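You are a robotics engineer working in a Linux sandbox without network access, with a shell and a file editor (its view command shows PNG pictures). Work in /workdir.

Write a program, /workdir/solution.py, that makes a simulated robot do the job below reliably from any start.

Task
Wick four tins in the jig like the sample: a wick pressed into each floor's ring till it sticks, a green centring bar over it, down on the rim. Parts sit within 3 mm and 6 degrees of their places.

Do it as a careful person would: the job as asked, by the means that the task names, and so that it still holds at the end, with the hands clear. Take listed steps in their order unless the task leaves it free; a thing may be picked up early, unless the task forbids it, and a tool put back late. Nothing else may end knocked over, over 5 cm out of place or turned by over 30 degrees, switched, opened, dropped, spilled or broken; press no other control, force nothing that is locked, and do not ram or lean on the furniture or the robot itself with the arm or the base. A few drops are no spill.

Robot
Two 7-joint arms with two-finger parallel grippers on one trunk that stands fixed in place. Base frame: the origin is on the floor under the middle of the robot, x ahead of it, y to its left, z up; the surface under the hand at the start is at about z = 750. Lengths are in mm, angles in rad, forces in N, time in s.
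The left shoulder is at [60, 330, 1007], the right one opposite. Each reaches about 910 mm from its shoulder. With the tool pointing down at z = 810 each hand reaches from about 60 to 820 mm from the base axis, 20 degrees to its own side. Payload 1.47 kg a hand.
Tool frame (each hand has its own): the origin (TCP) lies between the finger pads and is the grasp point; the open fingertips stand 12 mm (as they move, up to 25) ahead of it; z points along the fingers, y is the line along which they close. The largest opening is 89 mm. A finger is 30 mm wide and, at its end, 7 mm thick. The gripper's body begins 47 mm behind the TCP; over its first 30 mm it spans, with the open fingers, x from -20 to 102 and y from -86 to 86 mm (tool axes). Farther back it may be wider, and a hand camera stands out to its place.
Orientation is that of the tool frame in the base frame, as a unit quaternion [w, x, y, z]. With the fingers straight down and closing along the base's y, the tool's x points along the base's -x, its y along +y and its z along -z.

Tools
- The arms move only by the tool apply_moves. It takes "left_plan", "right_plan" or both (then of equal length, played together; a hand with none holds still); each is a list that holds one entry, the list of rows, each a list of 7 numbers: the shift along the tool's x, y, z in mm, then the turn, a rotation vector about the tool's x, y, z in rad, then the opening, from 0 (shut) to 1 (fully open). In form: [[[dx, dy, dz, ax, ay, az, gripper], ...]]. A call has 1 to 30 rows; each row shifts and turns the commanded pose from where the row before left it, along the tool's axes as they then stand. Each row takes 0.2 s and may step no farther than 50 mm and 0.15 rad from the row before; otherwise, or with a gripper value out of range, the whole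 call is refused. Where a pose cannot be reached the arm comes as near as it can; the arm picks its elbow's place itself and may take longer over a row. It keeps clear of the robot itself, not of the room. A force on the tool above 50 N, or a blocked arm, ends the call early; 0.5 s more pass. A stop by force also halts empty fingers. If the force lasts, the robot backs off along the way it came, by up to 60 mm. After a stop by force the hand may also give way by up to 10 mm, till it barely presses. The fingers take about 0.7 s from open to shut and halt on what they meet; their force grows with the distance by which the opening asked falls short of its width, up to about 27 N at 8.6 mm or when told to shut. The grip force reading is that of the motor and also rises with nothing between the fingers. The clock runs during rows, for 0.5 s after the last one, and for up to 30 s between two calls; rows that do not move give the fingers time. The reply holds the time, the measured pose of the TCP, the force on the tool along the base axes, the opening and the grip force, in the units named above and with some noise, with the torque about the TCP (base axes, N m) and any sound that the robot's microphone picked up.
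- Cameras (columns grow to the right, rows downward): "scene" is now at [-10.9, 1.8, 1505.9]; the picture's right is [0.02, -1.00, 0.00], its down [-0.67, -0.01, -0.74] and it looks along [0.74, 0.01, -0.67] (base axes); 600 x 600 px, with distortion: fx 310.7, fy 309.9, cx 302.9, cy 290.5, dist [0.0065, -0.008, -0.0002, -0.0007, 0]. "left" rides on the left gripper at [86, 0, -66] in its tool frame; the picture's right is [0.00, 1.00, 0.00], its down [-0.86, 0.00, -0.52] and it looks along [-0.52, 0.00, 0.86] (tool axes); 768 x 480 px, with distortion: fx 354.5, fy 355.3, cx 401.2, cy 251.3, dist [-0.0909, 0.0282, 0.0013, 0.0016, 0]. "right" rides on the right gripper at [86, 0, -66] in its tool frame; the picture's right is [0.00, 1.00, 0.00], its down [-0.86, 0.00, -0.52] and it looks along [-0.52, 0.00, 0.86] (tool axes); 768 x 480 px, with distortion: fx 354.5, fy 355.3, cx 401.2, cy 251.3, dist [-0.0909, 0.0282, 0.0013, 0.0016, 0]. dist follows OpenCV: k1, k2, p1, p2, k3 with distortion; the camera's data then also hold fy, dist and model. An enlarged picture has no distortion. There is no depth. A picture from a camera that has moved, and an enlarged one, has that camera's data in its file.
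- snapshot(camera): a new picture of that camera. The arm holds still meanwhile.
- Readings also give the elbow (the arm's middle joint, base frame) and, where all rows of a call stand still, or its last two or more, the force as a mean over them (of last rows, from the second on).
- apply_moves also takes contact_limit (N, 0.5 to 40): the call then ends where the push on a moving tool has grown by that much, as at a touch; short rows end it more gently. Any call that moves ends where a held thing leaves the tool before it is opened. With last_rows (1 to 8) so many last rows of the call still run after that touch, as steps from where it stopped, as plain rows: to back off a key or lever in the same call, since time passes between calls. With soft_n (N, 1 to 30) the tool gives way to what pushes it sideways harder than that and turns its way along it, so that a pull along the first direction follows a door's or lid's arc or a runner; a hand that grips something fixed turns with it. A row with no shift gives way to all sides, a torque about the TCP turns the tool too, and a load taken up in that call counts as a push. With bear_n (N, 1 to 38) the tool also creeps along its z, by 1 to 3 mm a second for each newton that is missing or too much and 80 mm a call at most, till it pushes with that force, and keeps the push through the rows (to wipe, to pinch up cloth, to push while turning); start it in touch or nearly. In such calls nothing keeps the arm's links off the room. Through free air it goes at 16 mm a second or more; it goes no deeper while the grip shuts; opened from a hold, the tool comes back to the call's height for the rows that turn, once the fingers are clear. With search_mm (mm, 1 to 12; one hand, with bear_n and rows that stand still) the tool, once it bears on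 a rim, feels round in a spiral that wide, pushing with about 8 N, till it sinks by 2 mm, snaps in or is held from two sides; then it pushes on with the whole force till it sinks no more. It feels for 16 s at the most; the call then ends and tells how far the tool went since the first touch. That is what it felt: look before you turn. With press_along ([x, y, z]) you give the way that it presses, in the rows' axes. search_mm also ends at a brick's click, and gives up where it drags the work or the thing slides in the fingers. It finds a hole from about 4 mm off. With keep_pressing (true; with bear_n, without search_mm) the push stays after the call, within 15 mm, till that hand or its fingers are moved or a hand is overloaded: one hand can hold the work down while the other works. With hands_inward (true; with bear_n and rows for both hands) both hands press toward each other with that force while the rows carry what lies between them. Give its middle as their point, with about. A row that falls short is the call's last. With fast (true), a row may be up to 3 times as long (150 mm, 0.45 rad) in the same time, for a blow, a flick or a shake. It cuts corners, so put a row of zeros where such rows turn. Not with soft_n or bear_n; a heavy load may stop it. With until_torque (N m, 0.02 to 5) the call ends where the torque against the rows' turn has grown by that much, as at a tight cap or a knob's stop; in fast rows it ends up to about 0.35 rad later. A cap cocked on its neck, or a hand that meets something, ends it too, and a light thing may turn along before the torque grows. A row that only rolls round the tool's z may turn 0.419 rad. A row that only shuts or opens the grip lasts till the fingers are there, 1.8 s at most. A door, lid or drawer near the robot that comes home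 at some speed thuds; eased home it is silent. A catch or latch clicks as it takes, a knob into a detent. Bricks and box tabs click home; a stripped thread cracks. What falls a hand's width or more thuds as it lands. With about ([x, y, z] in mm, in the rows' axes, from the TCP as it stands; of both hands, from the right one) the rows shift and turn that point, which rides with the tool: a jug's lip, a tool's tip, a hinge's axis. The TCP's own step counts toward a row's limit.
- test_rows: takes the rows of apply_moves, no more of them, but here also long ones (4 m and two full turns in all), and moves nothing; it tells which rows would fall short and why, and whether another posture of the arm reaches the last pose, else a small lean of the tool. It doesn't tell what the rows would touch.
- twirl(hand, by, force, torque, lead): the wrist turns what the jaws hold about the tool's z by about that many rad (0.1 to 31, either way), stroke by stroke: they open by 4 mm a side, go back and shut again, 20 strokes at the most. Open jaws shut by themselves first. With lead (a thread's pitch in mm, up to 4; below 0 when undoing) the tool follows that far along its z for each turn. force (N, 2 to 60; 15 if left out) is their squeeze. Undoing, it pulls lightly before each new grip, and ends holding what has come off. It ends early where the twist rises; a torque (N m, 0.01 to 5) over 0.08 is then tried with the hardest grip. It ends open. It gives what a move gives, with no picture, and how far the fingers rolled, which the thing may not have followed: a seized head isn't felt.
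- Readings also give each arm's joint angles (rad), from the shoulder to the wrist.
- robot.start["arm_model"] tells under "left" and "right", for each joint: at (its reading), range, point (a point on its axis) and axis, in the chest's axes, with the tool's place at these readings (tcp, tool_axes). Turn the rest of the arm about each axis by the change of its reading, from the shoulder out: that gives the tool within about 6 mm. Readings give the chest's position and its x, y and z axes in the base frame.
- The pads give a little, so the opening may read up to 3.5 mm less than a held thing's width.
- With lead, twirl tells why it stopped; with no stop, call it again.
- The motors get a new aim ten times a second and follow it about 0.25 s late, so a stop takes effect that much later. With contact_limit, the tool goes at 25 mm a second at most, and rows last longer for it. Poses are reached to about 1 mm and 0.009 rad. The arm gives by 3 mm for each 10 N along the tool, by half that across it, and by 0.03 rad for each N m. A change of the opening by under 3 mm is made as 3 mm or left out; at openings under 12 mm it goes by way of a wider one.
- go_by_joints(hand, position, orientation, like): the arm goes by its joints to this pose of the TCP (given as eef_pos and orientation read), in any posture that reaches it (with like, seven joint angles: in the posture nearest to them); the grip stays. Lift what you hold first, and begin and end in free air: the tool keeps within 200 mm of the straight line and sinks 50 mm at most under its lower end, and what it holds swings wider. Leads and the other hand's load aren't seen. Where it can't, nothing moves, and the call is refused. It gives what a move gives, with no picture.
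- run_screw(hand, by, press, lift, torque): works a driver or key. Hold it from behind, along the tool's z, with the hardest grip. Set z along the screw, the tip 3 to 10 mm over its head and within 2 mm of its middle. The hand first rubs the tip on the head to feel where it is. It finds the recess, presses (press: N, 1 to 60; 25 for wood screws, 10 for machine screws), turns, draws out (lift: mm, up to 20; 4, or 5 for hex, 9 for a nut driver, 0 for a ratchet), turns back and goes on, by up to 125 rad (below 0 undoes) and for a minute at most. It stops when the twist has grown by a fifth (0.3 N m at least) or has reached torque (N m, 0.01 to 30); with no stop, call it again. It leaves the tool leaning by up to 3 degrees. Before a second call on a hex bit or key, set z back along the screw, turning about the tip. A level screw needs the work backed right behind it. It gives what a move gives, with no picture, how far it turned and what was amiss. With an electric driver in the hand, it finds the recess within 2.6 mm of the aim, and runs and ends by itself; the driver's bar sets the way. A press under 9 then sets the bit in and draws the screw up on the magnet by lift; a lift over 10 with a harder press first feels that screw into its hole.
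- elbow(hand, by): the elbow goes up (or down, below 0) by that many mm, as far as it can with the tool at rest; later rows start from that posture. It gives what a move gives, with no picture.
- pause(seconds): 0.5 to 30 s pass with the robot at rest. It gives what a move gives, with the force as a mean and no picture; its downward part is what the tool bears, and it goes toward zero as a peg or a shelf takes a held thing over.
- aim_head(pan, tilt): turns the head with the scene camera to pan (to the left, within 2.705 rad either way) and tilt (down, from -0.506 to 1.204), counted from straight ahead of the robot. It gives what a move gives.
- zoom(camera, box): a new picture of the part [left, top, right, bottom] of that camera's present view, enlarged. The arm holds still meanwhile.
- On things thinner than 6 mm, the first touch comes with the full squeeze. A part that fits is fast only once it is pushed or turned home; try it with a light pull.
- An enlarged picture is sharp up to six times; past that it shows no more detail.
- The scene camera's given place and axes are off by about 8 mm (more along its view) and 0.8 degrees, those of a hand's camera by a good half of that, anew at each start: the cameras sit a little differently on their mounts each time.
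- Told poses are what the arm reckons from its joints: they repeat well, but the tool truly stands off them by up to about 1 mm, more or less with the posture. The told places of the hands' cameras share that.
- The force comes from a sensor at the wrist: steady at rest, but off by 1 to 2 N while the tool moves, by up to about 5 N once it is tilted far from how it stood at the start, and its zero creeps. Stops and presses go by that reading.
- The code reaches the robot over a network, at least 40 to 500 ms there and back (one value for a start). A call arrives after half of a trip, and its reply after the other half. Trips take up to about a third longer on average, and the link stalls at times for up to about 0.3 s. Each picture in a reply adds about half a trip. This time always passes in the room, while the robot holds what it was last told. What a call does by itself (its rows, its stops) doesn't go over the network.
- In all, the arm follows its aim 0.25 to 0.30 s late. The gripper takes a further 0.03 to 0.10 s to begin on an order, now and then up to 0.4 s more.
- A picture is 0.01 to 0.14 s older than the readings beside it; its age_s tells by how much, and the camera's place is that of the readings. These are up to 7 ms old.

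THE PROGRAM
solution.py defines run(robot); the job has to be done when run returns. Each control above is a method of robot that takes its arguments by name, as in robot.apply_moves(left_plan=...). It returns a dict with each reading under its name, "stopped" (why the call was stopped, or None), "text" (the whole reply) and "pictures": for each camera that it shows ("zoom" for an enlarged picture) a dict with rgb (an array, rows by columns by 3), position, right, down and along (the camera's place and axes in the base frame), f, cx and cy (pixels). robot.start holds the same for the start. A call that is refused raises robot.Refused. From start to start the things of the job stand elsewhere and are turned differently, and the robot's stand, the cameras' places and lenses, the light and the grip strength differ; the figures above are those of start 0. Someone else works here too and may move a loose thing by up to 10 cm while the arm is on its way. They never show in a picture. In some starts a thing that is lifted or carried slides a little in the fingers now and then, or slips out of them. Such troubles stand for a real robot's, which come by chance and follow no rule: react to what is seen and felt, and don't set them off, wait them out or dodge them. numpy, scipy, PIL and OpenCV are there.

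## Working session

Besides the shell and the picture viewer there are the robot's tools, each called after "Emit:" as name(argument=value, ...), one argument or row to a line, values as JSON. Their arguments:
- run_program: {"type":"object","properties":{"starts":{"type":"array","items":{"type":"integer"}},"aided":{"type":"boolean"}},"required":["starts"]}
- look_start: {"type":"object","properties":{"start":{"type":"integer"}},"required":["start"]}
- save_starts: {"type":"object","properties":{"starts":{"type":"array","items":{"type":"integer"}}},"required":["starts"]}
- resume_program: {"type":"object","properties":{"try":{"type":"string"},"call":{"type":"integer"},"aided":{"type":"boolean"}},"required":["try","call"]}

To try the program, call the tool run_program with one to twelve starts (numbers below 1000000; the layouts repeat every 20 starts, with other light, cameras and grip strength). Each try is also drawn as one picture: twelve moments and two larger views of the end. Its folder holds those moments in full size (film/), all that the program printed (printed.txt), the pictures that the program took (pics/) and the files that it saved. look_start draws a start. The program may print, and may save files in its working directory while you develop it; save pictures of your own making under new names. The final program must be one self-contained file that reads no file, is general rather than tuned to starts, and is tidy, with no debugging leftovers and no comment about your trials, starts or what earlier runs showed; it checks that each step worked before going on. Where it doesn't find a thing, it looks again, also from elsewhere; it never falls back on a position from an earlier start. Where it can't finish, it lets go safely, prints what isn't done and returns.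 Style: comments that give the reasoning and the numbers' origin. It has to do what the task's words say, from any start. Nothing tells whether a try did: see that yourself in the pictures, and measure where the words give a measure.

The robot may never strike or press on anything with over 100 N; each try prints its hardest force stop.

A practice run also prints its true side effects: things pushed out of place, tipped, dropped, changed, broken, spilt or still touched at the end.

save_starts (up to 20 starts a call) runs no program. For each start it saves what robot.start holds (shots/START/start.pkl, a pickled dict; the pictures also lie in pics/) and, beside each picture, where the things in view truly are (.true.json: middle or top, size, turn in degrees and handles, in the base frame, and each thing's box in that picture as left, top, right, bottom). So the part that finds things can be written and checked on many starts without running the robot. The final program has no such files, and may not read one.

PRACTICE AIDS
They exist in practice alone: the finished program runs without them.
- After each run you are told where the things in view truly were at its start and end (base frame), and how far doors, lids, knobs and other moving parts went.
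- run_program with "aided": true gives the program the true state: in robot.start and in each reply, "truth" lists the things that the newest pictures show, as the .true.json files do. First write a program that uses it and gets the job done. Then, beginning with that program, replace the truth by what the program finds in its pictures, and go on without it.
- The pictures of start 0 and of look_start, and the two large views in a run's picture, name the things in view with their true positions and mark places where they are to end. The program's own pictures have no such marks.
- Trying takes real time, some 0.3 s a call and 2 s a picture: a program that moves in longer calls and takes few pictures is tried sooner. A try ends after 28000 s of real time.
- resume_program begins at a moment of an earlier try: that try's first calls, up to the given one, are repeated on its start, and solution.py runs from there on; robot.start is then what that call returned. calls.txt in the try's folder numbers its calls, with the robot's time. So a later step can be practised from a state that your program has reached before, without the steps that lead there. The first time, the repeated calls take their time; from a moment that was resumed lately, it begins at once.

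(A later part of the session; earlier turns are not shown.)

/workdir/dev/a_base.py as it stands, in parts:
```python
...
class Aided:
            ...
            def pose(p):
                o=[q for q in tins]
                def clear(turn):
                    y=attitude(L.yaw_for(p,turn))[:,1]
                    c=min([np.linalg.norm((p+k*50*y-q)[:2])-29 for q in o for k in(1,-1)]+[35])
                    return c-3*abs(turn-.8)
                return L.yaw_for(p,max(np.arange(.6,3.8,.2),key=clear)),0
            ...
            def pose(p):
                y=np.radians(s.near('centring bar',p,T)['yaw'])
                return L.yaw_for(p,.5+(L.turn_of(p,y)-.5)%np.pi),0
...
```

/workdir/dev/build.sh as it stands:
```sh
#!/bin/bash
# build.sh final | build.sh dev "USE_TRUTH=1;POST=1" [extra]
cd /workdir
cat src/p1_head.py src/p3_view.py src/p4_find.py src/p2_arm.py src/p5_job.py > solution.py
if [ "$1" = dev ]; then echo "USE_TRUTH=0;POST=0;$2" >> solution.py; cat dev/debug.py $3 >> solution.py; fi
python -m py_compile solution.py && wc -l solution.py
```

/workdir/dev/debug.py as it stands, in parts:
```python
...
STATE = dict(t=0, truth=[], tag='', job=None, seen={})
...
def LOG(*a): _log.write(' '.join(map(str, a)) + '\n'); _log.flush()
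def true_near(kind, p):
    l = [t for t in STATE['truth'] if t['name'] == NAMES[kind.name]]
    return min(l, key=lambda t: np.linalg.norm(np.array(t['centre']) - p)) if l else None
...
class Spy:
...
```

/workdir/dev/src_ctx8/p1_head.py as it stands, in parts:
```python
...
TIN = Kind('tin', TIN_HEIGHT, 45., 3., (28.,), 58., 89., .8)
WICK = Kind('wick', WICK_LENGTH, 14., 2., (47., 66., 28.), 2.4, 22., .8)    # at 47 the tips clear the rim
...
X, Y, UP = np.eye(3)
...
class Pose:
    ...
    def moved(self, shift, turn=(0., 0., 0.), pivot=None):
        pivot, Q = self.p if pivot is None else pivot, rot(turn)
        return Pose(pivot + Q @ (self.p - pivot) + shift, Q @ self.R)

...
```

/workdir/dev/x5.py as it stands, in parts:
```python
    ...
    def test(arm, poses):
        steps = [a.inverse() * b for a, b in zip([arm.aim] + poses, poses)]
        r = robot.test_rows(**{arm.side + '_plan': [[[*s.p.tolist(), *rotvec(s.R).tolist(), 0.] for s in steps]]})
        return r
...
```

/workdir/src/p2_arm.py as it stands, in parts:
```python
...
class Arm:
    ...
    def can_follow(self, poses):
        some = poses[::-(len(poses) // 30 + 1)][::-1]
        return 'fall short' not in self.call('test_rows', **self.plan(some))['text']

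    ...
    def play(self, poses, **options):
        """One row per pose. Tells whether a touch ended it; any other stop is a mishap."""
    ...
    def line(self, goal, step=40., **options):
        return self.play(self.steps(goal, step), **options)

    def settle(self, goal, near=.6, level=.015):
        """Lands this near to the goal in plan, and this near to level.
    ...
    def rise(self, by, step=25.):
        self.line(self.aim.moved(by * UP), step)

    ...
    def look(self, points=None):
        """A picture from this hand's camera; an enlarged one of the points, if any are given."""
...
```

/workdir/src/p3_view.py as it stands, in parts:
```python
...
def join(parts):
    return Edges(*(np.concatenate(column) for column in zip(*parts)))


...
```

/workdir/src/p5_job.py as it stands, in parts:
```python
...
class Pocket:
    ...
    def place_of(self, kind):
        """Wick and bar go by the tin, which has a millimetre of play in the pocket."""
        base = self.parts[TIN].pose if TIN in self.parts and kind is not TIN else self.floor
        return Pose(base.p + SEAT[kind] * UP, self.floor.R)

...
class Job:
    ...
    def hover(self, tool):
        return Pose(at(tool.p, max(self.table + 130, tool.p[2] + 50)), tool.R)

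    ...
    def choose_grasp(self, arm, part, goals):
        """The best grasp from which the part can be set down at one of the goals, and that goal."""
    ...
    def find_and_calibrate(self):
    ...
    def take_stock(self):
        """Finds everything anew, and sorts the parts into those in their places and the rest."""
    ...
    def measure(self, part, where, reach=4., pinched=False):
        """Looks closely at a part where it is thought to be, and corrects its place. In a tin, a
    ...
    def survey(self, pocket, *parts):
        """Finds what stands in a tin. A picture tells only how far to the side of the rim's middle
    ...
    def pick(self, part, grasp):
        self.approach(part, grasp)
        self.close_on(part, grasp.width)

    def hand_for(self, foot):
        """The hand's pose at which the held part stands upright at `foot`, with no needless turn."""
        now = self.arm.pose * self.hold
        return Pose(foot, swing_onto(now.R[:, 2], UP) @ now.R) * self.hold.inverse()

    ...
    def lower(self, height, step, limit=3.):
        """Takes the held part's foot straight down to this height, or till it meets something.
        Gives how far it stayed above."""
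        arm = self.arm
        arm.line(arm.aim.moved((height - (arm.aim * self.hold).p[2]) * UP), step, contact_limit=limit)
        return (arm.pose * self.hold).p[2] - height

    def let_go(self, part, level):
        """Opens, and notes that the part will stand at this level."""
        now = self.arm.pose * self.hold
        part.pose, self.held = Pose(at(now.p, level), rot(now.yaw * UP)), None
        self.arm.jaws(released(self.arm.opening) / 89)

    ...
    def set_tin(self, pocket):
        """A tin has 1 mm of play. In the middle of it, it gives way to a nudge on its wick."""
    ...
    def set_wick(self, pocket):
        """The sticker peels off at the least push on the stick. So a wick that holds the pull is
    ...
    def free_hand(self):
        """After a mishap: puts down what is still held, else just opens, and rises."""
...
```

Emit:
run_program(
  starts=[3,10],
  aided=true,
)

```text
start 3: the program ran to its end; ended at 856 s after 662 calls; force stops 0; side effects: none; picture: runs/055_start3/film.png
truly, at the start (base frame, mm): wicking jig middle [547.0, 176.0, 761.0], turned -171.0 degrees; candle tin middle [445.0, 450.0, 771.0], turned 117.0 degrees; tabbed wick middle [641.0, -16.0, 796.0], turned -101.0 degrees; centring bar middle [491.0, -153.0, 758.0], turned 164.0 degrees; candle tin middle [542.0, 371.0, 771.0], turned 81.0 degrees; tabbed wick middle [634.0, -54.0, 796.0], turned -101.0 degrees; centring bar middle [498.0, 8.0, 758.0], turned -31.0 degrees; candle tin middle [642.0, 371.0, 771.0], turned -83.0 degrees; tabbed wick middle [626.0, -91.0, 796.0], turned -101.0 degrees; centring bar middle [531.0, -80.0, 758.0], turned 127.0 degrees; candle tin middle [472.0, 561.0, 771.0], turned -47.0 degrees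; tabbed wick middle [619.0, -128.0, 796.0], turned -101.0 degrees; centring bar middle [448.0, -79.0, 758.0], turned -85.0 degrees; wick plate middle [627.0, -72.0, 754.0], turned -101.0 degrees
truly, at the end (base frame, mm): wicking jig middle [546.0, 176.0, 761.0], turned -171.0 degrees; candle tin middle [491.0, 215.0, 783.0], turned 82.0 degrees; tabbed wick middle [584.0, 230.0, 803.0], turned -127.0 degrees; centring bar middle [506.0, 121.0, 806.0], turned -80.0 degrees; candle tin middle [584.0, 231.0, 783.0], turned 71.0 degrees; tabbed wick middle [490.0, 215.0, 803.0], turned -144.0 degrees; centring bar middle [583.0, 230.0, 806.0], turned -80.0 degrees; candle tin middle [600.0, 138.0, 783.0], turned -38.0 degrees; tabbed wick middle [601.0, 138.0, 803.0], turned -66.0 degrees; centring bar middle [600.0, 137.0, 806.0], turned 101.0 degrees; candle tin middle [507.0, 121.0, 783.0], turned -103.0 degrees; tabbed wick middle [507.0, 121.0, 803.0], turned -86.0 degrees; centring bar middle [489.0, 215.0, 806.0], turned -80.0 degrees; wick plate middle [627.0, -71.0, 754.0], turned -101.0 degrees; sample board middle [777.0, 237.0, 793.0], turned -86.0 degrees; metal sheet middle [829.0, -88.0, 751.0], turned -93.0 degrees
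truly, parts that move: spray button slides from 0 (shut) to 4 (open) mm: -0 at the start, -0 to -0 on the way, -0 at the end
Looking again, since the jig is not where it was.
All four tins are wicked.
presses  cp 1+ 2+ 3+ 4+ t 694.5 cpu 99
bonds  S(0.0,0.3) S(0.0,0.0) S(0.0,0.0) S(0.0,0.0)

start 10: the program ran to its end; ended at 928 s after 628 calls; force stops 0; side effects: none; picture: runs/055_start10/film.png
truly, at the start (base frame, mm): wicking jig middle [663.0, 172.0, 761.0], turned -90.0 degrees; candle tin middle [509.0, 311.0, 771.0], turned 92.0 degrees; tabbed wick middle [690.0, -58.0, 796.0], turned -87.0 degrees; centring bar middle [590.0, -11.0, 758.0], turned -54.0 degrees; candle tin middle [637.0, 472.0, 771.0], turned 149.0 degrees; tabbed wick middle [692.0, -96.0, 796.0], turned -87.0 degrees; centring bar middle [531.0, -88.0, 758.0], turned 17.0 degrees; candle tin middle [510.0, 30.0, 771.0], turned 172.0 degrees; tabbed wick middle [693.0, -134.0, 796.0], turned -87.0 degrees; centring bar middle [537.0, -211.0, 758.0], turned 176.0 degrees; candle tin middle [500.0, 187.0, 771.0], turned -25.0 degrees; tabbed wick middle [695.0, -172.0, 796.0], turned -87.0 degrees; centring bar middle [686.0, -259.0, 758.0], turned 16.0 degrees; wick plate middle [690.0, -116.0, 754.0], turned -87.0 degrees
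truly, at the end (base frame, mm): wicking jig middle [663.0, 172.0, 761.0], turned -90.0 degrees; candle tin middle [615.0, 219.0, 783.0], turned 83.0 degrees; centring bar middle [710.0, 219.0, 806.0], turned -89.0 degrees; candle tin middle [616.0, 124.0, 783.0], turned 120.0 degrees; tabbed wick middle [614.0, 219.0, 803.0], turned -42.0 degrees; centring bar middle [614.0, 219.0, 806.0], turned 91.0 degrees; candle tin middle [711.0, 125.0, 783.0], turned -168.0 degrees; candle tin middle [710.0, 220.0, 783.0], turned -23.0 degrees; tabbed wick middle [616.0, 124.0, 803.0], turned -37.0 degrees; centring bar middle [617.0, 124.0, 806.0], turned 91.0 degrees; sample board middle [870.0, 143.0, 793.0], turned -90.0 degrees; wick plate middle [689.0, -116.0, 754.0], turned -87.0 degrees; record card middle [848.0, 414.0, 751.0], turned -88.0 degrees; scent strip middle [983.0, 1.0, 783.0], turned -120.0 degrees; candle jar middle [939.0, -101.0, 798.0], turned -20.0 degrees; scent strip middle [1012.0, -3.0, 779.0], turned -100.0 degrees
truly, parts that move: spray button slides from 0 (shut) to 4 (open) mm: -0 at the start, -0 to -0 on the way, -0 at the end
All four tins are wicked.
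presses  1- 1+ 2+ 3+ 4- 4+ t 731.5 cpu 34
bonds  S(0.0,0.0) x(2.3,2.0) S(0.0,-0.7) S(0.0,0.0)
```

```bash
cd /workdir; cat > dev/sum.sh <<'E'
#!/bin/bash
for r in "$@"; do echo "== $r"; grep -h -E "FINAL|^!!|^PM|Traceback" runs/$r/log.txt | sed -E 's/^survey[^F]*FINAL//' | cut -c1-170; done
E
chmod +x dev/sum.sh; dev/sum.sh 055_start3 055_start10; grep -E "^(off_centre|follow_jig)" runs/055_start3/log.txt | sed -E 's/ \([0-9.]+s\)//; s/off_centre tin: //; s/follow_jig: (\w+).*sup/J \1 /' | tr '\n' ';'; echo; grep -E "^(off_centre|press F|lifts|check_hold|survey wick)" runs/055_start10/log.txt | sed -E 's/ \([0-9.]+s\)//; s/\[(wick|tin|bar) [^]]*\] tilt [0-9.]+//; s/ +/ /g' | cut -c1-110 | tail -n 36
```

```text
== 055_start3
 hole-stick [-1.0, 0.3] aimed [-0.9, -0.2] hole-tin [-0.2, -0.2] dz -0.5 tilt 33 stick [1.1, -0.1] was [1.0, -0.3] lean 0.0
 hole-stick [-0.5, 0.6] aimed [-0.6, 0.4] hole-tin [0.1, 0.4] dz -0.6 tilt 40 stick [0.8, 0.3] was [0.9, 0.2] lean 0.0
 hole-stick [-0.1, 0.6] aimed [0.5, -0.5] hole-tin [-0.2, -0.1] dz -0.5 tilt 19 stick [0.2, -0.8] was [0.2, -1.0] lean 0.0
 hole-stick [-0.6, 0.6] aimed [-0.4, 0.1] hole-tin [-0.1, 0.6] dz -0.4 tilt 22 stick [0.8, -0.2] was [0.8, -0.2] lean 0.0
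!! take_stock: the jig is not where it was x=[1.51 0.32 0.01] sup=0.45
== 055_start10
 hole-stick [0.1, -0.2] aimed [0.1, -0.4] hole-tin [-0.0, -0.7] dz -0.4 tilt 19 stick [0.0, -0.3] was [0.1, -0.2] lean 0.0
 hole-stick [-0.1, 0.3] aimed [0.1, 0.8] hole-tin [-0.3, 0.8] dz -0.5 tilt 19 stick [-0.0, 0.7] was [-0.0, 0.4] lean 0.0
 hole-stick [0.3, 0.3] aimed [-0.1, -0.2] hole-tin [0.7, 1.0] dz -0.2 tilt 11 stick [0.6, 0.6] was [0.5, 0.6] lean 0.1
 hole-stick [-0.3, -0.1] aimed [-0.2, -0.2] hole-tin [0.2, -1.1] dz -0.8 tilt 28 stick [0.6, -0.6] was [0.5, -0.7] lean 0.0
J True =0.70;[0.6, -0.5] sup=1.00;[0.0, 0.2] sup=1.00;J True =0.83;[0.5, 0.1] sup=1.00;[0.1, -0.2] sup=1.00;J True =0.80;[-0.5, 1.1] sup=1.00;[0.2, 0.0] sup=1.00;J True =0.75;[0.4, 0.2] sup=1.00;J True =0.75;[0.0, -0.1] sup=1.00;[0.2, -0.4] sup=1.00;[0.4, -0.4] sup=1.00;[0.6, -0.1] sup=1.00;J False =0.45;J False =0.45;J True =0.47;
check_hold: err [-0.7 -0.8 -0.4] truetilt 0] x=[0.92 1.16 0.37 0. ] sup=0.95
off_centre tin: [-0.4, -0.5] sup=1.00
off_centre tin: [0.2, -0.2] sup=1.00
check_hold: err [ 0. -0.6 -1.3] truetilt 0] x=[0.46 0.28 0.25 0. ] sup=0.76
off_centre tin: [-1.7, -0.7] sup=1.00
off_centre tin: [0.1, 0.0] sup=1.00
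check_hold: err [ 0.3 -0.8 -1.1] truetilt 0] x=[-0.01 0.54 -0.32 0. ] sup=0.80
press F [-0.5, 0.2, 2.5] over [-0.3 -0.3 -0.5] err [ 0.6 0.5 -1.7] truetilt 0]
off_centre tin: [-0.3, -1.0] sup=1.00
lifts_tin tin: -
press F [-0.4, 0.2, 2.6] over [ 0.3 -0. -0. ] err [-0.3 -1.1 -1.3] truetilt 0]
off_centre tin: [-0.2, -1.0] sup=1.00
lifts_tin tin: +
survey wick: stick [0.23, -0.09] sup=0.99
check_hold: err [ 1.5 -0.1 -3. ] truetilt 0] x=[-0.08 -0.38 1.48 0. ] sup=0.82
press F [-0.4, 0.3, 1.4] over [0.2 0.3 2. ] err [ 1.7 0.3 -3.3] truetilt 0]
off_centre tin: [-0.5, 0.3] sup=1.00
lifts_tin tin: +
survey wick: stick [-0.45, 0.03] sup=0.99
check_hold: err [ 0.2 -0.6 -1.3] truetilt 0] x=[-0.01 -0.27 -0.08 0. ] sup=0.78
press F [0.1, 0.4, 1.3] over [ 0.1 -0.2 0.6] err [ 0.7 -0. -1.9] truetilt 0]
off_centre tin: [0.4, -0.3] sup=1.00
lifts_tin tin: +
survey wick: stick [-0.56, -0.54] sup=0.97
check_hold: err [ 1.1 0.1 -2.1] truetilt 0] x=[-0.02 -0.81 -0.06 0. ] sup=0.78
press F [0.2, 1.0, 2.8] over [-0.1 0. -0.2] err [ 1.9 -0.4 -2. ] truetilt 0]
off_centre tin: [0.2, 0.7] sup=1.00
lifts_tin tin: -
press F [-0.1, 1.0, 1.3] over [-0.4 -0.2 0.2] err [ 0.1 -0.8 -1.3] truetilt 0]
off_centre tin: [0.2, 0.6] sup=1.00
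lifts_tin tin: +
survey wick: stick [0.69, -0.49] sup=1.00
check_hold: err [-0.6 -1.7 -1.3] truetilt 0] x=[-0.15 0.62 -0.42 0. ] sup=0.99
check_hold: err [-0.8 -1.1 -1. ] truetilt 1] x=[-1.08 0.5 -0.55 0. ] sup=0.75
check_hold: err [-0.5 -2.3 -0.5] truetilt 0] x=[ 1.13 -0.09 -0.47 0. ] sup=0.89
check_hold: err [ 0. -1.4 -2.7] truetilt 0] x=[ 0.73 0.1 -0.54 0. ] sup=0.11
```

```bash
cd /workdir; L=runs/055_start10/log.txt; n=$(grep -n "^press F" $L | sed -n 3p | cut -d: -f1); sed -n "$((n-2)),$((n+24))p" $L | sed -E 's/ \([0-9.]+s\)//; s/ M=.*J=\[[^]]*\]//; s/ +/ /g' | cut -c1-150; echo ...; n=$(grep -n "FINAL" $L | sed -n 2p | cut -d: -f1); sed -n "$((n-34)),$((n))p" $L | sed -E 's/ \([0-9.]+s\)//; s/ M=.*J=\[[^]]*\]//; s/ +/ /g' | cut -c1-150
```

```text
 #238 l t=343.4 n=8 at=[611.2, 217.3, 828.3] F=[-0.4, 0.3, 0.7] op=2.5 tl=[209, 124] {'bear_n': 1.5} 
 #239 l t=345.8 n=8 at=[611.4, 217.2, 827.6] F=[-0.4, 0.3, 1.4] op=2.5 tl=[209, 124] {'bear_n': 1.5} 
press F [-0.4, 0.3, 1.4] over [0.2 0.3 2. ] [wick [615.7 219.4 761.7] tilt 0.2 err [ 1.7 0.3 -3.3] truetilt 0]
 #240 l t=347.0 n=1 at=[611.4, 217.3, 826.6] F=[-0.4, 0.2, 0.8] op=15.8 tl=[209, 124] 
 #241 l t=348.2 n=1 at=[611.4, 217.3, 826.6] F=[-0.4, 0.4, 0.8] op=2.5 tl=[209, 124] 
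 #242 PIC measure tin in its pocket
measure tin in its pocket: [tin [615.3 218.6 760.7] tilt 0.0 err [ 0.3 -0.4 -1.3] truetilt 0] x=[-0.31 -0.35 0. ] sup=0.95
off_centre tin: [-0.5, 0.3] sup=1.00
 #243 PIC sight tin
sight tin: x=[ 0.32 0.24 -0.36] sup=0.93
 #244 l t=350.1 n=1 at=[610.6, 216.3, 828.7] F=[-0.3, 0.3, 0.5] op=2.5 tl=[209, 124] 
 #245 PIC sight tin
sight tin: x=[-0.36 -0.42 1.67] sup=0.90
lifts_tin tin: +
 #246 l t=351.8 n=1 at=[610.7, 216.5, 828.6] F=[-0.3, 0.2, 0.7] op=15.8 tl=[209, 124] 
 #247 l t=353.2 n=3 at=[610.9, 216.2, 879.3] F=[-0.3, 0.7, 0.5] op=15.8 tl=[209, 124] 
 #249 l t=354.7 n=2 at=[614.6, 218.0, 893.1] F=[-0.6, -0.6, 0.6] op=15.8 tl=[1, -2] 
 #250 PIC survey wick
 #252 l t=358.3 n=10 at=[614.7, 217.5, 894.2] F=[-0.7, 0.2, 1.1] op=15.8 tl=[-1, -2] 
 #253 PIC survey wick
survey wick: stick [-0.45, 0.03] sup=0.99
set_wick: 
choose_grasp wick: left [ 687. -134.7 820.6] turn 0.46 lean 0.35 jaws 22.0 goal [710.4 122.9 763.7]
 #255 l t=364.5 n=23 at=[687.0, -134.2, 878.3] F=[-0.7, 0.1, 1.4] op=22.0 tl=[335, -55] 
 #256 PIC measure wick where it was
measure wick where it was: [wick [ 693.2 -136.3 756.7] tilt 0.0 err [ 0.2 -1.3 -1.3] truetilt 0] x=[ 0.15 -0.48 0. ] sup=0.75
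 #257 l t=365.9 n=1 at=[688.1, -135.1, 863.8] F=[-0.4, -0.1, 0.9] op=22.0 tl=[337, -57] 
...
measure bar where it was: [bar [529.9 -89.6 748.7] tilt 0.0 err [-1.1 -1.6 -1.3] truetilt 0] x=[-0.25 -0.74 -0. ] sup=0.97
 #378 l t=532.0 n=1 at=[529.8, -90.0, 864.3] F=[-0.2, -0.2, 0.9] op=43.6 tl=[2, 0] 
 #379 l t=536.1 n=5 at=[529.7, -90.2, 782.5] F=[-0.5, 0.0, 0.9] op=43.6 tl=[2, 2] {'contact_limit': 5} 
 #380 PIC measure bar between the fingers
measure bar between the fingers: [bar [530.5 -89.3 748.7] tilt 0.0 err [-0.5 -1.3 -1.3] truetilt 0] x=[ 0.61 0.25 -0. ] sup=0.76
 #381 l t=538.1 n=1 at=[530.1, -90.1, 783.0] F=[-0.5, -0.1, 0.8] op=18.0 tl=[2, 2] 
 #382 l t=539.2 n=1 at=[529.9, -89.8, 802.6] F=[-0.5, 0.1, 0.1] op=18.0 tl=[2, 2] 
 #384 l t=544.0 n=18 at=[614.7, 217.4, 894.7] F=[-0.3, 0.0, 0.8] op=18.0 tl=[1, 1] 
 #385 PIC check_hold
check_hold: [bar [614.3 216.9 861. ] tilt 0.1 err [-0.8 -1.1 -1. ] truetilt 1] x=[-1.08 0.5 -0.55 0. ] sup=0.75
 #386 l t=545.8 n=2 at=[614.6, 217.8, 893.8] F=[-0.3, 0.1, 0.7] op=18.0 tl=[0, 3] 
 #387 l t=547.8 n=6 at=[614.8, 218.0, 879.0] F=[-0.2, 0.2, 0.5] op=18.0 tl=[0, 3] {'contact_limit': 3.0} 
lower: over 0.5 [bar [614.3 217.5 845.3] tilt 0.0 err [-0.7 -2.5 -0.7] truetilt 0] x=[-1.08 0.5 -0.55 0. ] sup=0.75
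 #388 PIC sight tin
sight tin: x=[-0.15 0.61 -0.52] sup=1.00
 #389 l t=549.4 n=2 at=[614.6, 218.2, 871.1] F=[-0.5, -0.1, 0.9] op=18.0 tl=[0, 3] 
 #390 l t=550.6 n=2 at=[614.8, 218.4, 871.4] F=[-0.7, 0.0, 0.6] op=18.0 tl=[1, 1] 
 #391 l t=551.8 n=2 at=[613.8, 219.1, 871.1] F=[-0.6, 0.0, 0.7] op=18.0 tl=[0, 3] 
 #392 l t=553.0 n=2 at=[615.1, 218.6, 871.3] F=[-0.4, -0.3, 0.7] op=18.0 tl=[0, 3] 
 #393 l t=554.2 n=2 at=[614.3, 218.5, 871.3] F=[-0.4, 0.0, 0.9] op=18.0 tl=[1, 1] 
 #394 l t=555.6 n=3 at=[614.2, 218.6, 862.7] F=[-0.6, -0.2, 0.4] op=18.0 tl=[0, 3] {'contact_limit': 3.0} 
thread: False [0.1, 0.0] z 32.8
 #395 l t=557.2 n=4 at=[614.2, 218.8, 850.9] F=[-0.7, 0.0, 0.8] op=18.0 tl=[0, 3] {'contact_limit': 3.0} 
thread: False [-0.1, 0.0] z 21.0
 #396 l t=558.9 n=4 at=[613.7, 218.6, 838.5] F=[-0.5, 0.0, 0.6] op=18.0 tl=[1, 1] {'contact_limit': 3.0} 
thread: False [0.2, 0.5] z 8.6
 #397 l t=561.5 n=9 at=[613.4, 218.6, 830.9] F=[-0.7, -0.1, 1.1] op=18.0 tl=[0, 3] {'contact_limit': 3.0} stopped in row 9 (left hand): the force on t
thread: True [0.1, 0.8] z 1.0
 #398 l t=562.7 n=1 at=[614.5, 218.7, 831.1] F=[-0.7, 0.1, 0.7] op=25.6 tl=[0, 3] 
 #399 l t=564.1 n=3 at=[614.1, 219.2, 880.8] F=[-0.7, 0.0, 0.4] op=25.6 tl=[1, 1] 
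 #401 l t=565.8 n=3 at=[613.7, 217.8, 894.0] F=[-0.7, 0.2, 0.7] op=25.6 tl=[-2, 1] 
 #402 PIC survey bar
 #404 l t=569.4 n=10 at=[614.8, 218.8, 893.9] F=[-0.7, 0.2, 0.7] op=25.6 tl=[2, 1] 
 #405 PIC survey bar
survey bar: FINAL hole-stick [-0.1, 0.3] aimed [0.1, 0.8] hole-tin [-0.3, 0.8] dz -0.5 tilt 19 stick [-0.0, 0.7] was [-0.0, 0.4] lean 0.0
```

```bash
cd /workdir; cat > dev/x10.py <<'E'
# ---- experiment: does the release after a pull peel the sticker? Each cycle ends in a tilt test.
def tilt_test(job, pocket):
    tin, arm = pocket.parts[TIN], job.left
    wick = pocket.parts.pop(WICK)
    job.pick(tin, job.choose_grasp(arm, tin, [pocket.floor])[0])
    arm.rise(100, 25.); up = arm.aim
    way = max((1, -1), key=lambda s: arm.can_follow([up.moved(0, s * a * up.R[:, 1]) for a in np.linspace(.12, .6, 5)]) + .1 * s)
    arm.play([up.moved(0, way * a * up.R[:, 1]) for a in np.linspace(.12, .6, 5)])
    arm.look(); t, w = true_near(TIN, arm.pose.p), true_near(WICK, arm.pose.p)
    arm.line(up); arm.settle(job.hand_for(pocket.floor.p + 16 * UP)); job.lower(pocket.floor.p[2] - .5, 1.5, 8.); job.let_go(tin, pocket.floor.p[2])
    arm.line(job.hover(arm.aim), 20.); job.measure(tin, 'back')
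    wick.pose = pocket.place_of(WICK); pocket.parts[WICK] = wick
    return 'S' if abs(t['tilt'] - w['tilt']) < 3 else 'x'

def retry(job, f):
    try: return f()
    except Mishap: job.free_hand(); job.take_stock(); return f()

def run(robot):
    job = Job(Spy(robot)); STATE['job'] = job
    try:
        job.find_and_calibrate(); job.take_stock()
        for pocket in job.pockets: retry(job, lambda: job.set_tin(pocket))
    except Exception:
        print(_tb.format_exc()[-500:]); return
    survey = Job.survey
    for pocket in job.pockets:
        notes = ''
        try:
            for k in range(CYCLES):
                STATE['presses'] = ''; LOG('CYCLE', k)
                Job.survey = survey if k == 0 else lambda *a: None
                retry(job, lambda: job.set_wick(pocket)) if k == 0 else job.set_wick(pocket)
                notes += ' ' + ''.join(c for c in STATE['presses'] if c in '+-') + tilt_test(job, pocket); LOG('RESULT', notes)
                if notes[-1] == 'x': break
        except Exception as e:
            notes += ' !' + str(e)[:60]; LOG(_tb.format_exc()); job.free_hand()
        print(notes)
E
dev/build.sh dev "CYCLES=8" dev/x10.py
```

```text
1700 solution.py
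```

Emit:
run_program(
  starts=[10,8],
  aided=true,
)

```text
start 10: the program ran to its end; ended at 1678 s after 1242 calls; force stops 0; side effects: none; picture: runs/056_start10/film.png
truly, at the start (base frame, mm): wicking jig middle [663.0, 172.0, 761.0], turned -90.0 degrees; candle tin middle [509.0, 311.0, 771.0], turned 92.0 degrees; tabbed wick middle [690.0, -58.0, 796.0], turned -87.0 degrees; centring bar middle [590.0, -11.0, 758.0], turned -54.0 degrees; candle tin middle [637.0, 472.0, 771.0], turned 149.0 degrees; tabbed wick middle [692.0, -96.0, 796.0], turned -87.0 degrees; centring bar middle [531.0, -88.0, 758.0], turned 17.0 degrees; candle tin middle [510.0, 30.0, 771.0], turned 172.0 degrees; tabbed wick middle [693.0, -134.0, 796.0], turned -87.0 degrees; centring bar middle [537.0, -211.0, 758.0], turned 176.0 degrees; candle tin middle [500.0, 187.0, 771.0], turned -25.0 degrees; tabbed wick middle [695.0, -172.0, 796.0], turned -87.0 degrees; centring bar middle [686.0, -259.0, 758.0], turned 16.0 degrees; wick plate middle [690.0, -116.0, 754.0], turned -87.0 degrees
truly, at the end (base frame, mm): wicking jig middle [662.0, 171.0, 761.0], turned -89.0 degrees; candle tin middle [614.0, 218.0, 783.0], turned 84.0 degrees; centring bar middle [590.0, -11.0, 758.0], turned -54.0 degrees; candle tin middle [614.0, 123.0, 783.0], turned 120.0 degrees; tabbed wick middle [614.0, 218.0, 803.0], turned -37.0 degrees; centring bar middle [531.0, -88.0, 758.0], turned 17.0 degrees; candle tin middle [710.0, 123.0, 783.0], turned -168.0 degrees; tabbed wick middle [501.0, 156.0, 788.0], turned -33.0 degrees; centring bar middle [537.0, -211.0, 758.0], turned 176.0 degrees; candle tin middle [708.0, 219.0, 783.0], turned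 -18.0 degrees; tabbed wick middle [506.0, 60.0, 788.0], turned -52.0 degrees; centring bar middle [686.0, -259.0, 758.0], turned 16.0 degrees; wick plate middle [689.0, -116.0, 754.0], turned -87.0 degrees; sample board middle [870.0, 143.0, 793.0], turned -90.0 degrees
truly, parts that move: spray button slides from 0 (shut) to 4 (open) mm: -0 at the start, -0 to -0 on the way, -0 at the end
 -+S +S +S +S +S -+S +S +S
 +S +S +S +S ------S +S +S !the wick is off its place
 ---+S +S +S !the wick does not bear on the floor of its tin
 !the wick does not bear on the floor of its tin

start 8: the program ran to its end; ended at 1734 s after 1140 calls; force stops 0; side effects: none; picture: runs/056_start8/film.png
truly, at the start (base frame, mm): wicking jig middle [515.0, 140.0, 761.0], turned -90.0 degrees; candle tin middle [451.0, 335.0, 771.0], turned -80.0 degrees; tabbed wick middle [540.0, -62.0, 796.0], turned -86.0 degrees; centring bar middle [363.0, 99.0, 758.0], turned -92.0 degrees; candle tin middle [378.0, 424.0, 771.0], turned 66.0 degrees; tabbed wick middle [542.0, -100.0, 796.0], turned -86.0 degrees; centring bar middle [456.0, -44.0, 758.0], turned 77.0 degrees; candle tin middle [483.0, 466.0, 771.0], turned -9.0 degrees; tabbed wick middle [545.0, -138.0, 796.0], turned -86.0 degrees; centring bar middle [368.0, -83.0, 758.0], turned -66.0 degrees; candle tin middle [365.0, 229.0, 771.0], turned 23.0 degrees; tabbed wick middle [548.0, -176.0, 796.0], turned -86.0 degrees; centring bar middle [462.0, -198.0, 758.0], turned -71.0 degrees; wick plate middle [541.0, -119.0, 754.0], turned -86.0 degrees; metal sheet middle [729.0, -138.0, 751.0], turned -93.0 degrees; candle jar middle [789.0, -51.0, 798.0], turned -20.0 degrees
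truly, at the end (base frame, mm): wicking jig middle [513.0, 139.0, 761.0], turned -90.0 degrees; candle tin middle [465.0, 187.0, 783.0], turned -97.0 degrees; tabbed wick middle [559.0, 186.0, 803.0], turned -130.0 degrees; centring bar middle [363.0, 99.0, 758.0], turned -92.0 degrees; candle tin middle [560.0, 92.0, 783.0], turned 28.0 degrees; tabbed wick middle [465.0, 187.0, 803.0], turned -139.0 degrees; centring bar middle [456.0, -44.0, 758.0], turned 77.0 degrees; candle tin middle [465.0, 92.0, 783.0], turned -50.0 degrees; tabbed wick middle [560.0, 91.0, 803.0], turned -140.0 degrees; centring bar middle [368.0, -83.0, 758.0], turned -66.0 degrees; candle tin middle [560.0, 186.0, 783.0], turned 25.0 degrees; tabbed wick middle [465.0, 92.0, 803.0], turned -65.0 degrees; centring bar middle [462.0, -198.0, 758.0], turned -71.0 degrees; wick plate middle [541.0, -119.0, 754.0], turned -86.0 degrees; sample board middle [695.0, 156.0, 793.0], turned -88.0 degrees; candle jar middle [789.0, -51.0, 798.0], turned -20.0 degrees
 +S -+S -+S -+S +S +S +S +S
 -+S +S !the wick is off its place
 +S +S +S +S +S +S +S !the wick is off its place
 +S -+S +S +S +S +S +S +S
```

```bash
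cd /workdir; ls; ls dev src; wc -l src/*; cat dev/build.sh; cat /tmp/ed.py; cat src/p1_head.py
```

```text
__pycache__
dev
pics
runs
shots
solution.py
src
start0
dev:
a_base.py
a_job.py
a_motion.py
b_vision.py
build.sh
data.py
debug.py
e1.py
e2.py
e3.py
e4.py
e5.py
h.py
layouts.py
lib0.py
resume.py
scans.py
sheet.py
src_ctx5
src_ctx7
src_ctx8
sum.sh
t1.py
t10.py
t11.py
t12.py
t13.py
t14.py
t15.py
t16.py
t17.py
t18.py
t19.py
t2.py
t20.py
t21.py
t3.py
t4.py
t5.py
t6.py
t7.py
t7.sh
t8.py
t9.py
track.py
util.py
x1.py
x10.py
x2.py
x3.py
x4.py
x5.py
x6.py
x7.py
x8.py
x9.py

src:
p1_head.py
p2_arm.py
p3_view.py
p4_find.py
p5_job.py
  161 src/p1_head.py
  220 src/p2_arm.py
  274 src/p3_view.py
  228 src/p4_find.py
  650 src/p5_job.py
 1533 total
#!/bin/bash
# build.sh final | build.sh dev "USE_TRUTH=1;POST=1" [extra]
cd /workdir
cat src/p1_head.py src/p3_view.py src/p4_find.py src/p2_arm.py src/p5_job.py > solution.py
if [ "$1" = dev ]; then echo "USE_TRUTH=0;POST=0;$2" >> solution.py; cat dev/debug.py $3 >> solution.py; fi
python -m py_compile solution.py && wc -l solution.py
import re
def sub(path, old, new):
    s = open(path).read(); assert s.count(old) == 1, (path, old, s.count(old)); open(path, 'w').write(s.replace(old, new))
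def between(path, start, end, new):
    s = open(path).read(); assert s.count(start) == 1, (start, s.count(start)); i = s.index(start); j = s.index(end, i + 1); open(path, 'w').write(s[:i] + new + s[j:])
J, A, V, H, F, D = 'src/p5_job.py', 'src/p2_arm.py', 'src/p3_view.py', 'src/p1_head.py', 'src/p4_find.py', 'dev/debug.py'
"""Wick four candle tins: tins into the jig, a wick stuck in each ring, a bar over each wick.

The left arm does the work, since it reaches all four pockets; the right arm only brings over
what lies out of the left's reach. Everything is found with the hand cameras. Lengths are in mm
and angles in rad, in the base frame unless said otherwise.
"""
from collections import namedtuple
from contextlib import suppress
from functools import cached_property, lru_cache
from itertools import combinations, product

import cv2
import numpy as np
from scipy import ndimage
from scipy.signal import fftconvolve
from scipy.spatial.transform import Rotation

# Sizes of the parts, as measured in pictures. Heights count from each part's own foot.
TABLE = 750.                                # first guess; the jig's top then gives the real level
JIG_HALF, JIG_TOP, POCKET_FLOOR = 92.5, 22., 12.
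POCKET_PITCH, BORE, MOUTH, CHAMFER = 95., 30., 31.9, 2.6
TIN_RADIUS, RIM_RADIUS, TIN_HEIGHT, TIN_FLOOR = 29., 28.5, 42., 3.
WICK_LENGTH, STICK_WIDTH, TAB_RADIUS, TAB_TOP, PLATE_TOP = 76., 2.4, 6.9, 1.5, 8.
BAR_HALF, BAR_SIDE, BAR_TOP, BAR_HOLE, BAR_FUNNEL = 38., 9., 16., 2.75, 7.3
BOSS_HALF, BOSS = 25.5, 6.                  # the step under the bar that drops inside the rim

# spacing: the least between two of a kind; play: how far off its place one may sit; pinches:
# heights at which it may be held, the best first; width: the opening read on it; jaws: the
# opening to come in with; turn: the hand's turn that suits it.
Kind = namedtuple('Kind', 'name height spacing play pinches width jaws turn')
TIN = Kind('tin', TIN_HEIGHT, 45., 3., (28.,), 58., 89., .8)
WICK = Kind('wick', WICK_LENGTH, 14., 2., (47., 66., 28.), 2.4, 22., .8)    # at 47 the tips clear the rim
BAR = Kind('bar', BAR_TOP, 17., 2.7, (), 18., 44., 1.9)
TALLEST = 100.                              # over the table: wicks in their tins, and the sample's
SPARE = 20.                                 # under a carried part, which may slide down in the grip
PINCH = 18.                                 # ahead of the TCP, 6 mm short of the fingertips

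X, Y, UP = np.eye(3)
CAMERA = np.array([86., 0., -66.])          # in the tool frame
STRAIGHT_DOWN = -.54                        # the lean at which the hand camera looks straight down


class Mishap(Exception):
    """A step did not go as planned: look again, then try again."""


# ---------------------------------------------------------------------------------- geometry

def rot(v):
    return Rotation.from_rotvec(v).as_matrix()


def rotvec(R):
    return Rotation.from_matrix(R).as_rotvec()


def unit(v):
    return v / np.maximum(np.linalg.norm(v, axis=-1, keepdims=True), 1e-9)


def wrap(angle, period=2 * np.pi):
    return (angle + period / 2) % period - period / 2


def heading(angle):
    return np.array([np.cos(angle), np.sin(angle), 0.])


def bearing(v):
    return np.arctan2(v[1], v[0])


def at(p, z):
    return np.array([p[0], p[1], z], float)


def apart(a, b):
    """Distance in plan."""
    return np.hypot(a[0] - b[0], a[1] - b[1])


def swing_onto(a, b):
    """The least rotation that takes the unit vector a to b."""
    axis = np.cross(a, b)
    return rot(unit(axis) * np.arctan2(np.linalg.norm(axis), a @ b))


def attitude(yaw, lean=0.):
    """Tool axes. At yaw 0 the camera is on the robot's side; a positive lean dips that side."""
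    return rot(yaw * UP) @ np.diag([-1., 1., -1.]) @ rot(-lean * Y)


def yaw_and_lean(R):
    yaw = np.arctan2(-R[0, 1], R[1, 1])
    return yaw, np.arctan2(R[:, 2] @ heading(yaw), -R[2, 2])


class Pose:
    """A frame. A part's lies in the middle of its foot, with z its axis and x along a bar."""

    def __init__(self, p, R=np.eye(3)):
        self.p, self.R = np.asarray(p, float), R

    def __call__(self, points):
        return self.p + np.asarray(points) @ self.R.T

    def __mul__(self, other):
        return Pose(self(other.p), self.R @ other.R)

    def inverse(self):
        return Pose(-self.R.T @ self.p, self.R.T)

    def moved(self, shift, turn=(0., 0., 0.), pivot=None):
        pivot, Q = self.p if pivot is None else pivot, rot(turn)
        return Pose(pivot + Q @ (self.p - pivot) + shift, Q @ self.R)

    @property
    def yaw(self):
        return bearing(self.R[:, 0])

    @property
    def tilt(self):
        return np.arccos(np.clip(self.R[2, 2], -1, 1))


@lru_cache
def finger_boxes(opening):
    """Corners of three boxes per finger in the tool frame. The tips advance as the jaws shut."""
    tip, w = np.interp(opening, [0, 18, 58, 75, 89], [24.5, 25.4, 21.5, 17.5, 12.5]), opening / 2
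    spans = [((-15, 15), (w, w + 7.5), (tip - 22, tip)),
             ((-15, 15), (w, w + 15), (tip - 48, tip - 20)),
             ((-20, 20), (w - 4, w + 32), (-60, tip - 42))]
    return [np.array(list(product(*span))) * [1, side, 1] for span in spans for side in (1, -1)]


@lru_cache
def hull_points(kind):
    """Points round a part, in its own frame."""
    ring = np.array([heading(a) for a in np.arange(12) * np.pi / 6])
    if kind is TIN:
        return np.concatenate([TIN_RADIUS * ring + z * UP for z in (0, TIN_HEIGHT)] + [[0 * UP]])
    if kind is WICK:
        return np.concatenate([TAB_RADIUS * ring, np.linspace(0, WICK_LENGTH, 8)[:, None] * UP])
    sides = (-BAR_SIDE, BAR_SIDE)
    return np.array([*product(np.linspace(-BAR_HALF, BAR_HALF, 7), sides, (BOSS, BAR_TOP)),
                     *product(np.linspace(-BOSS_HALF, BOSS_HALF, 5), sides, [0])])


class Part:
    def __init__(self, kind, pose, score=1.):
        self.kind, self.pose, self.score = kind, pose, score

    @property
    def points(self):
        return self.pose(hull_points(self.kind))

    @property
    def middle(self):
        return self.pose(self.kind.height / 2 * UP)
```

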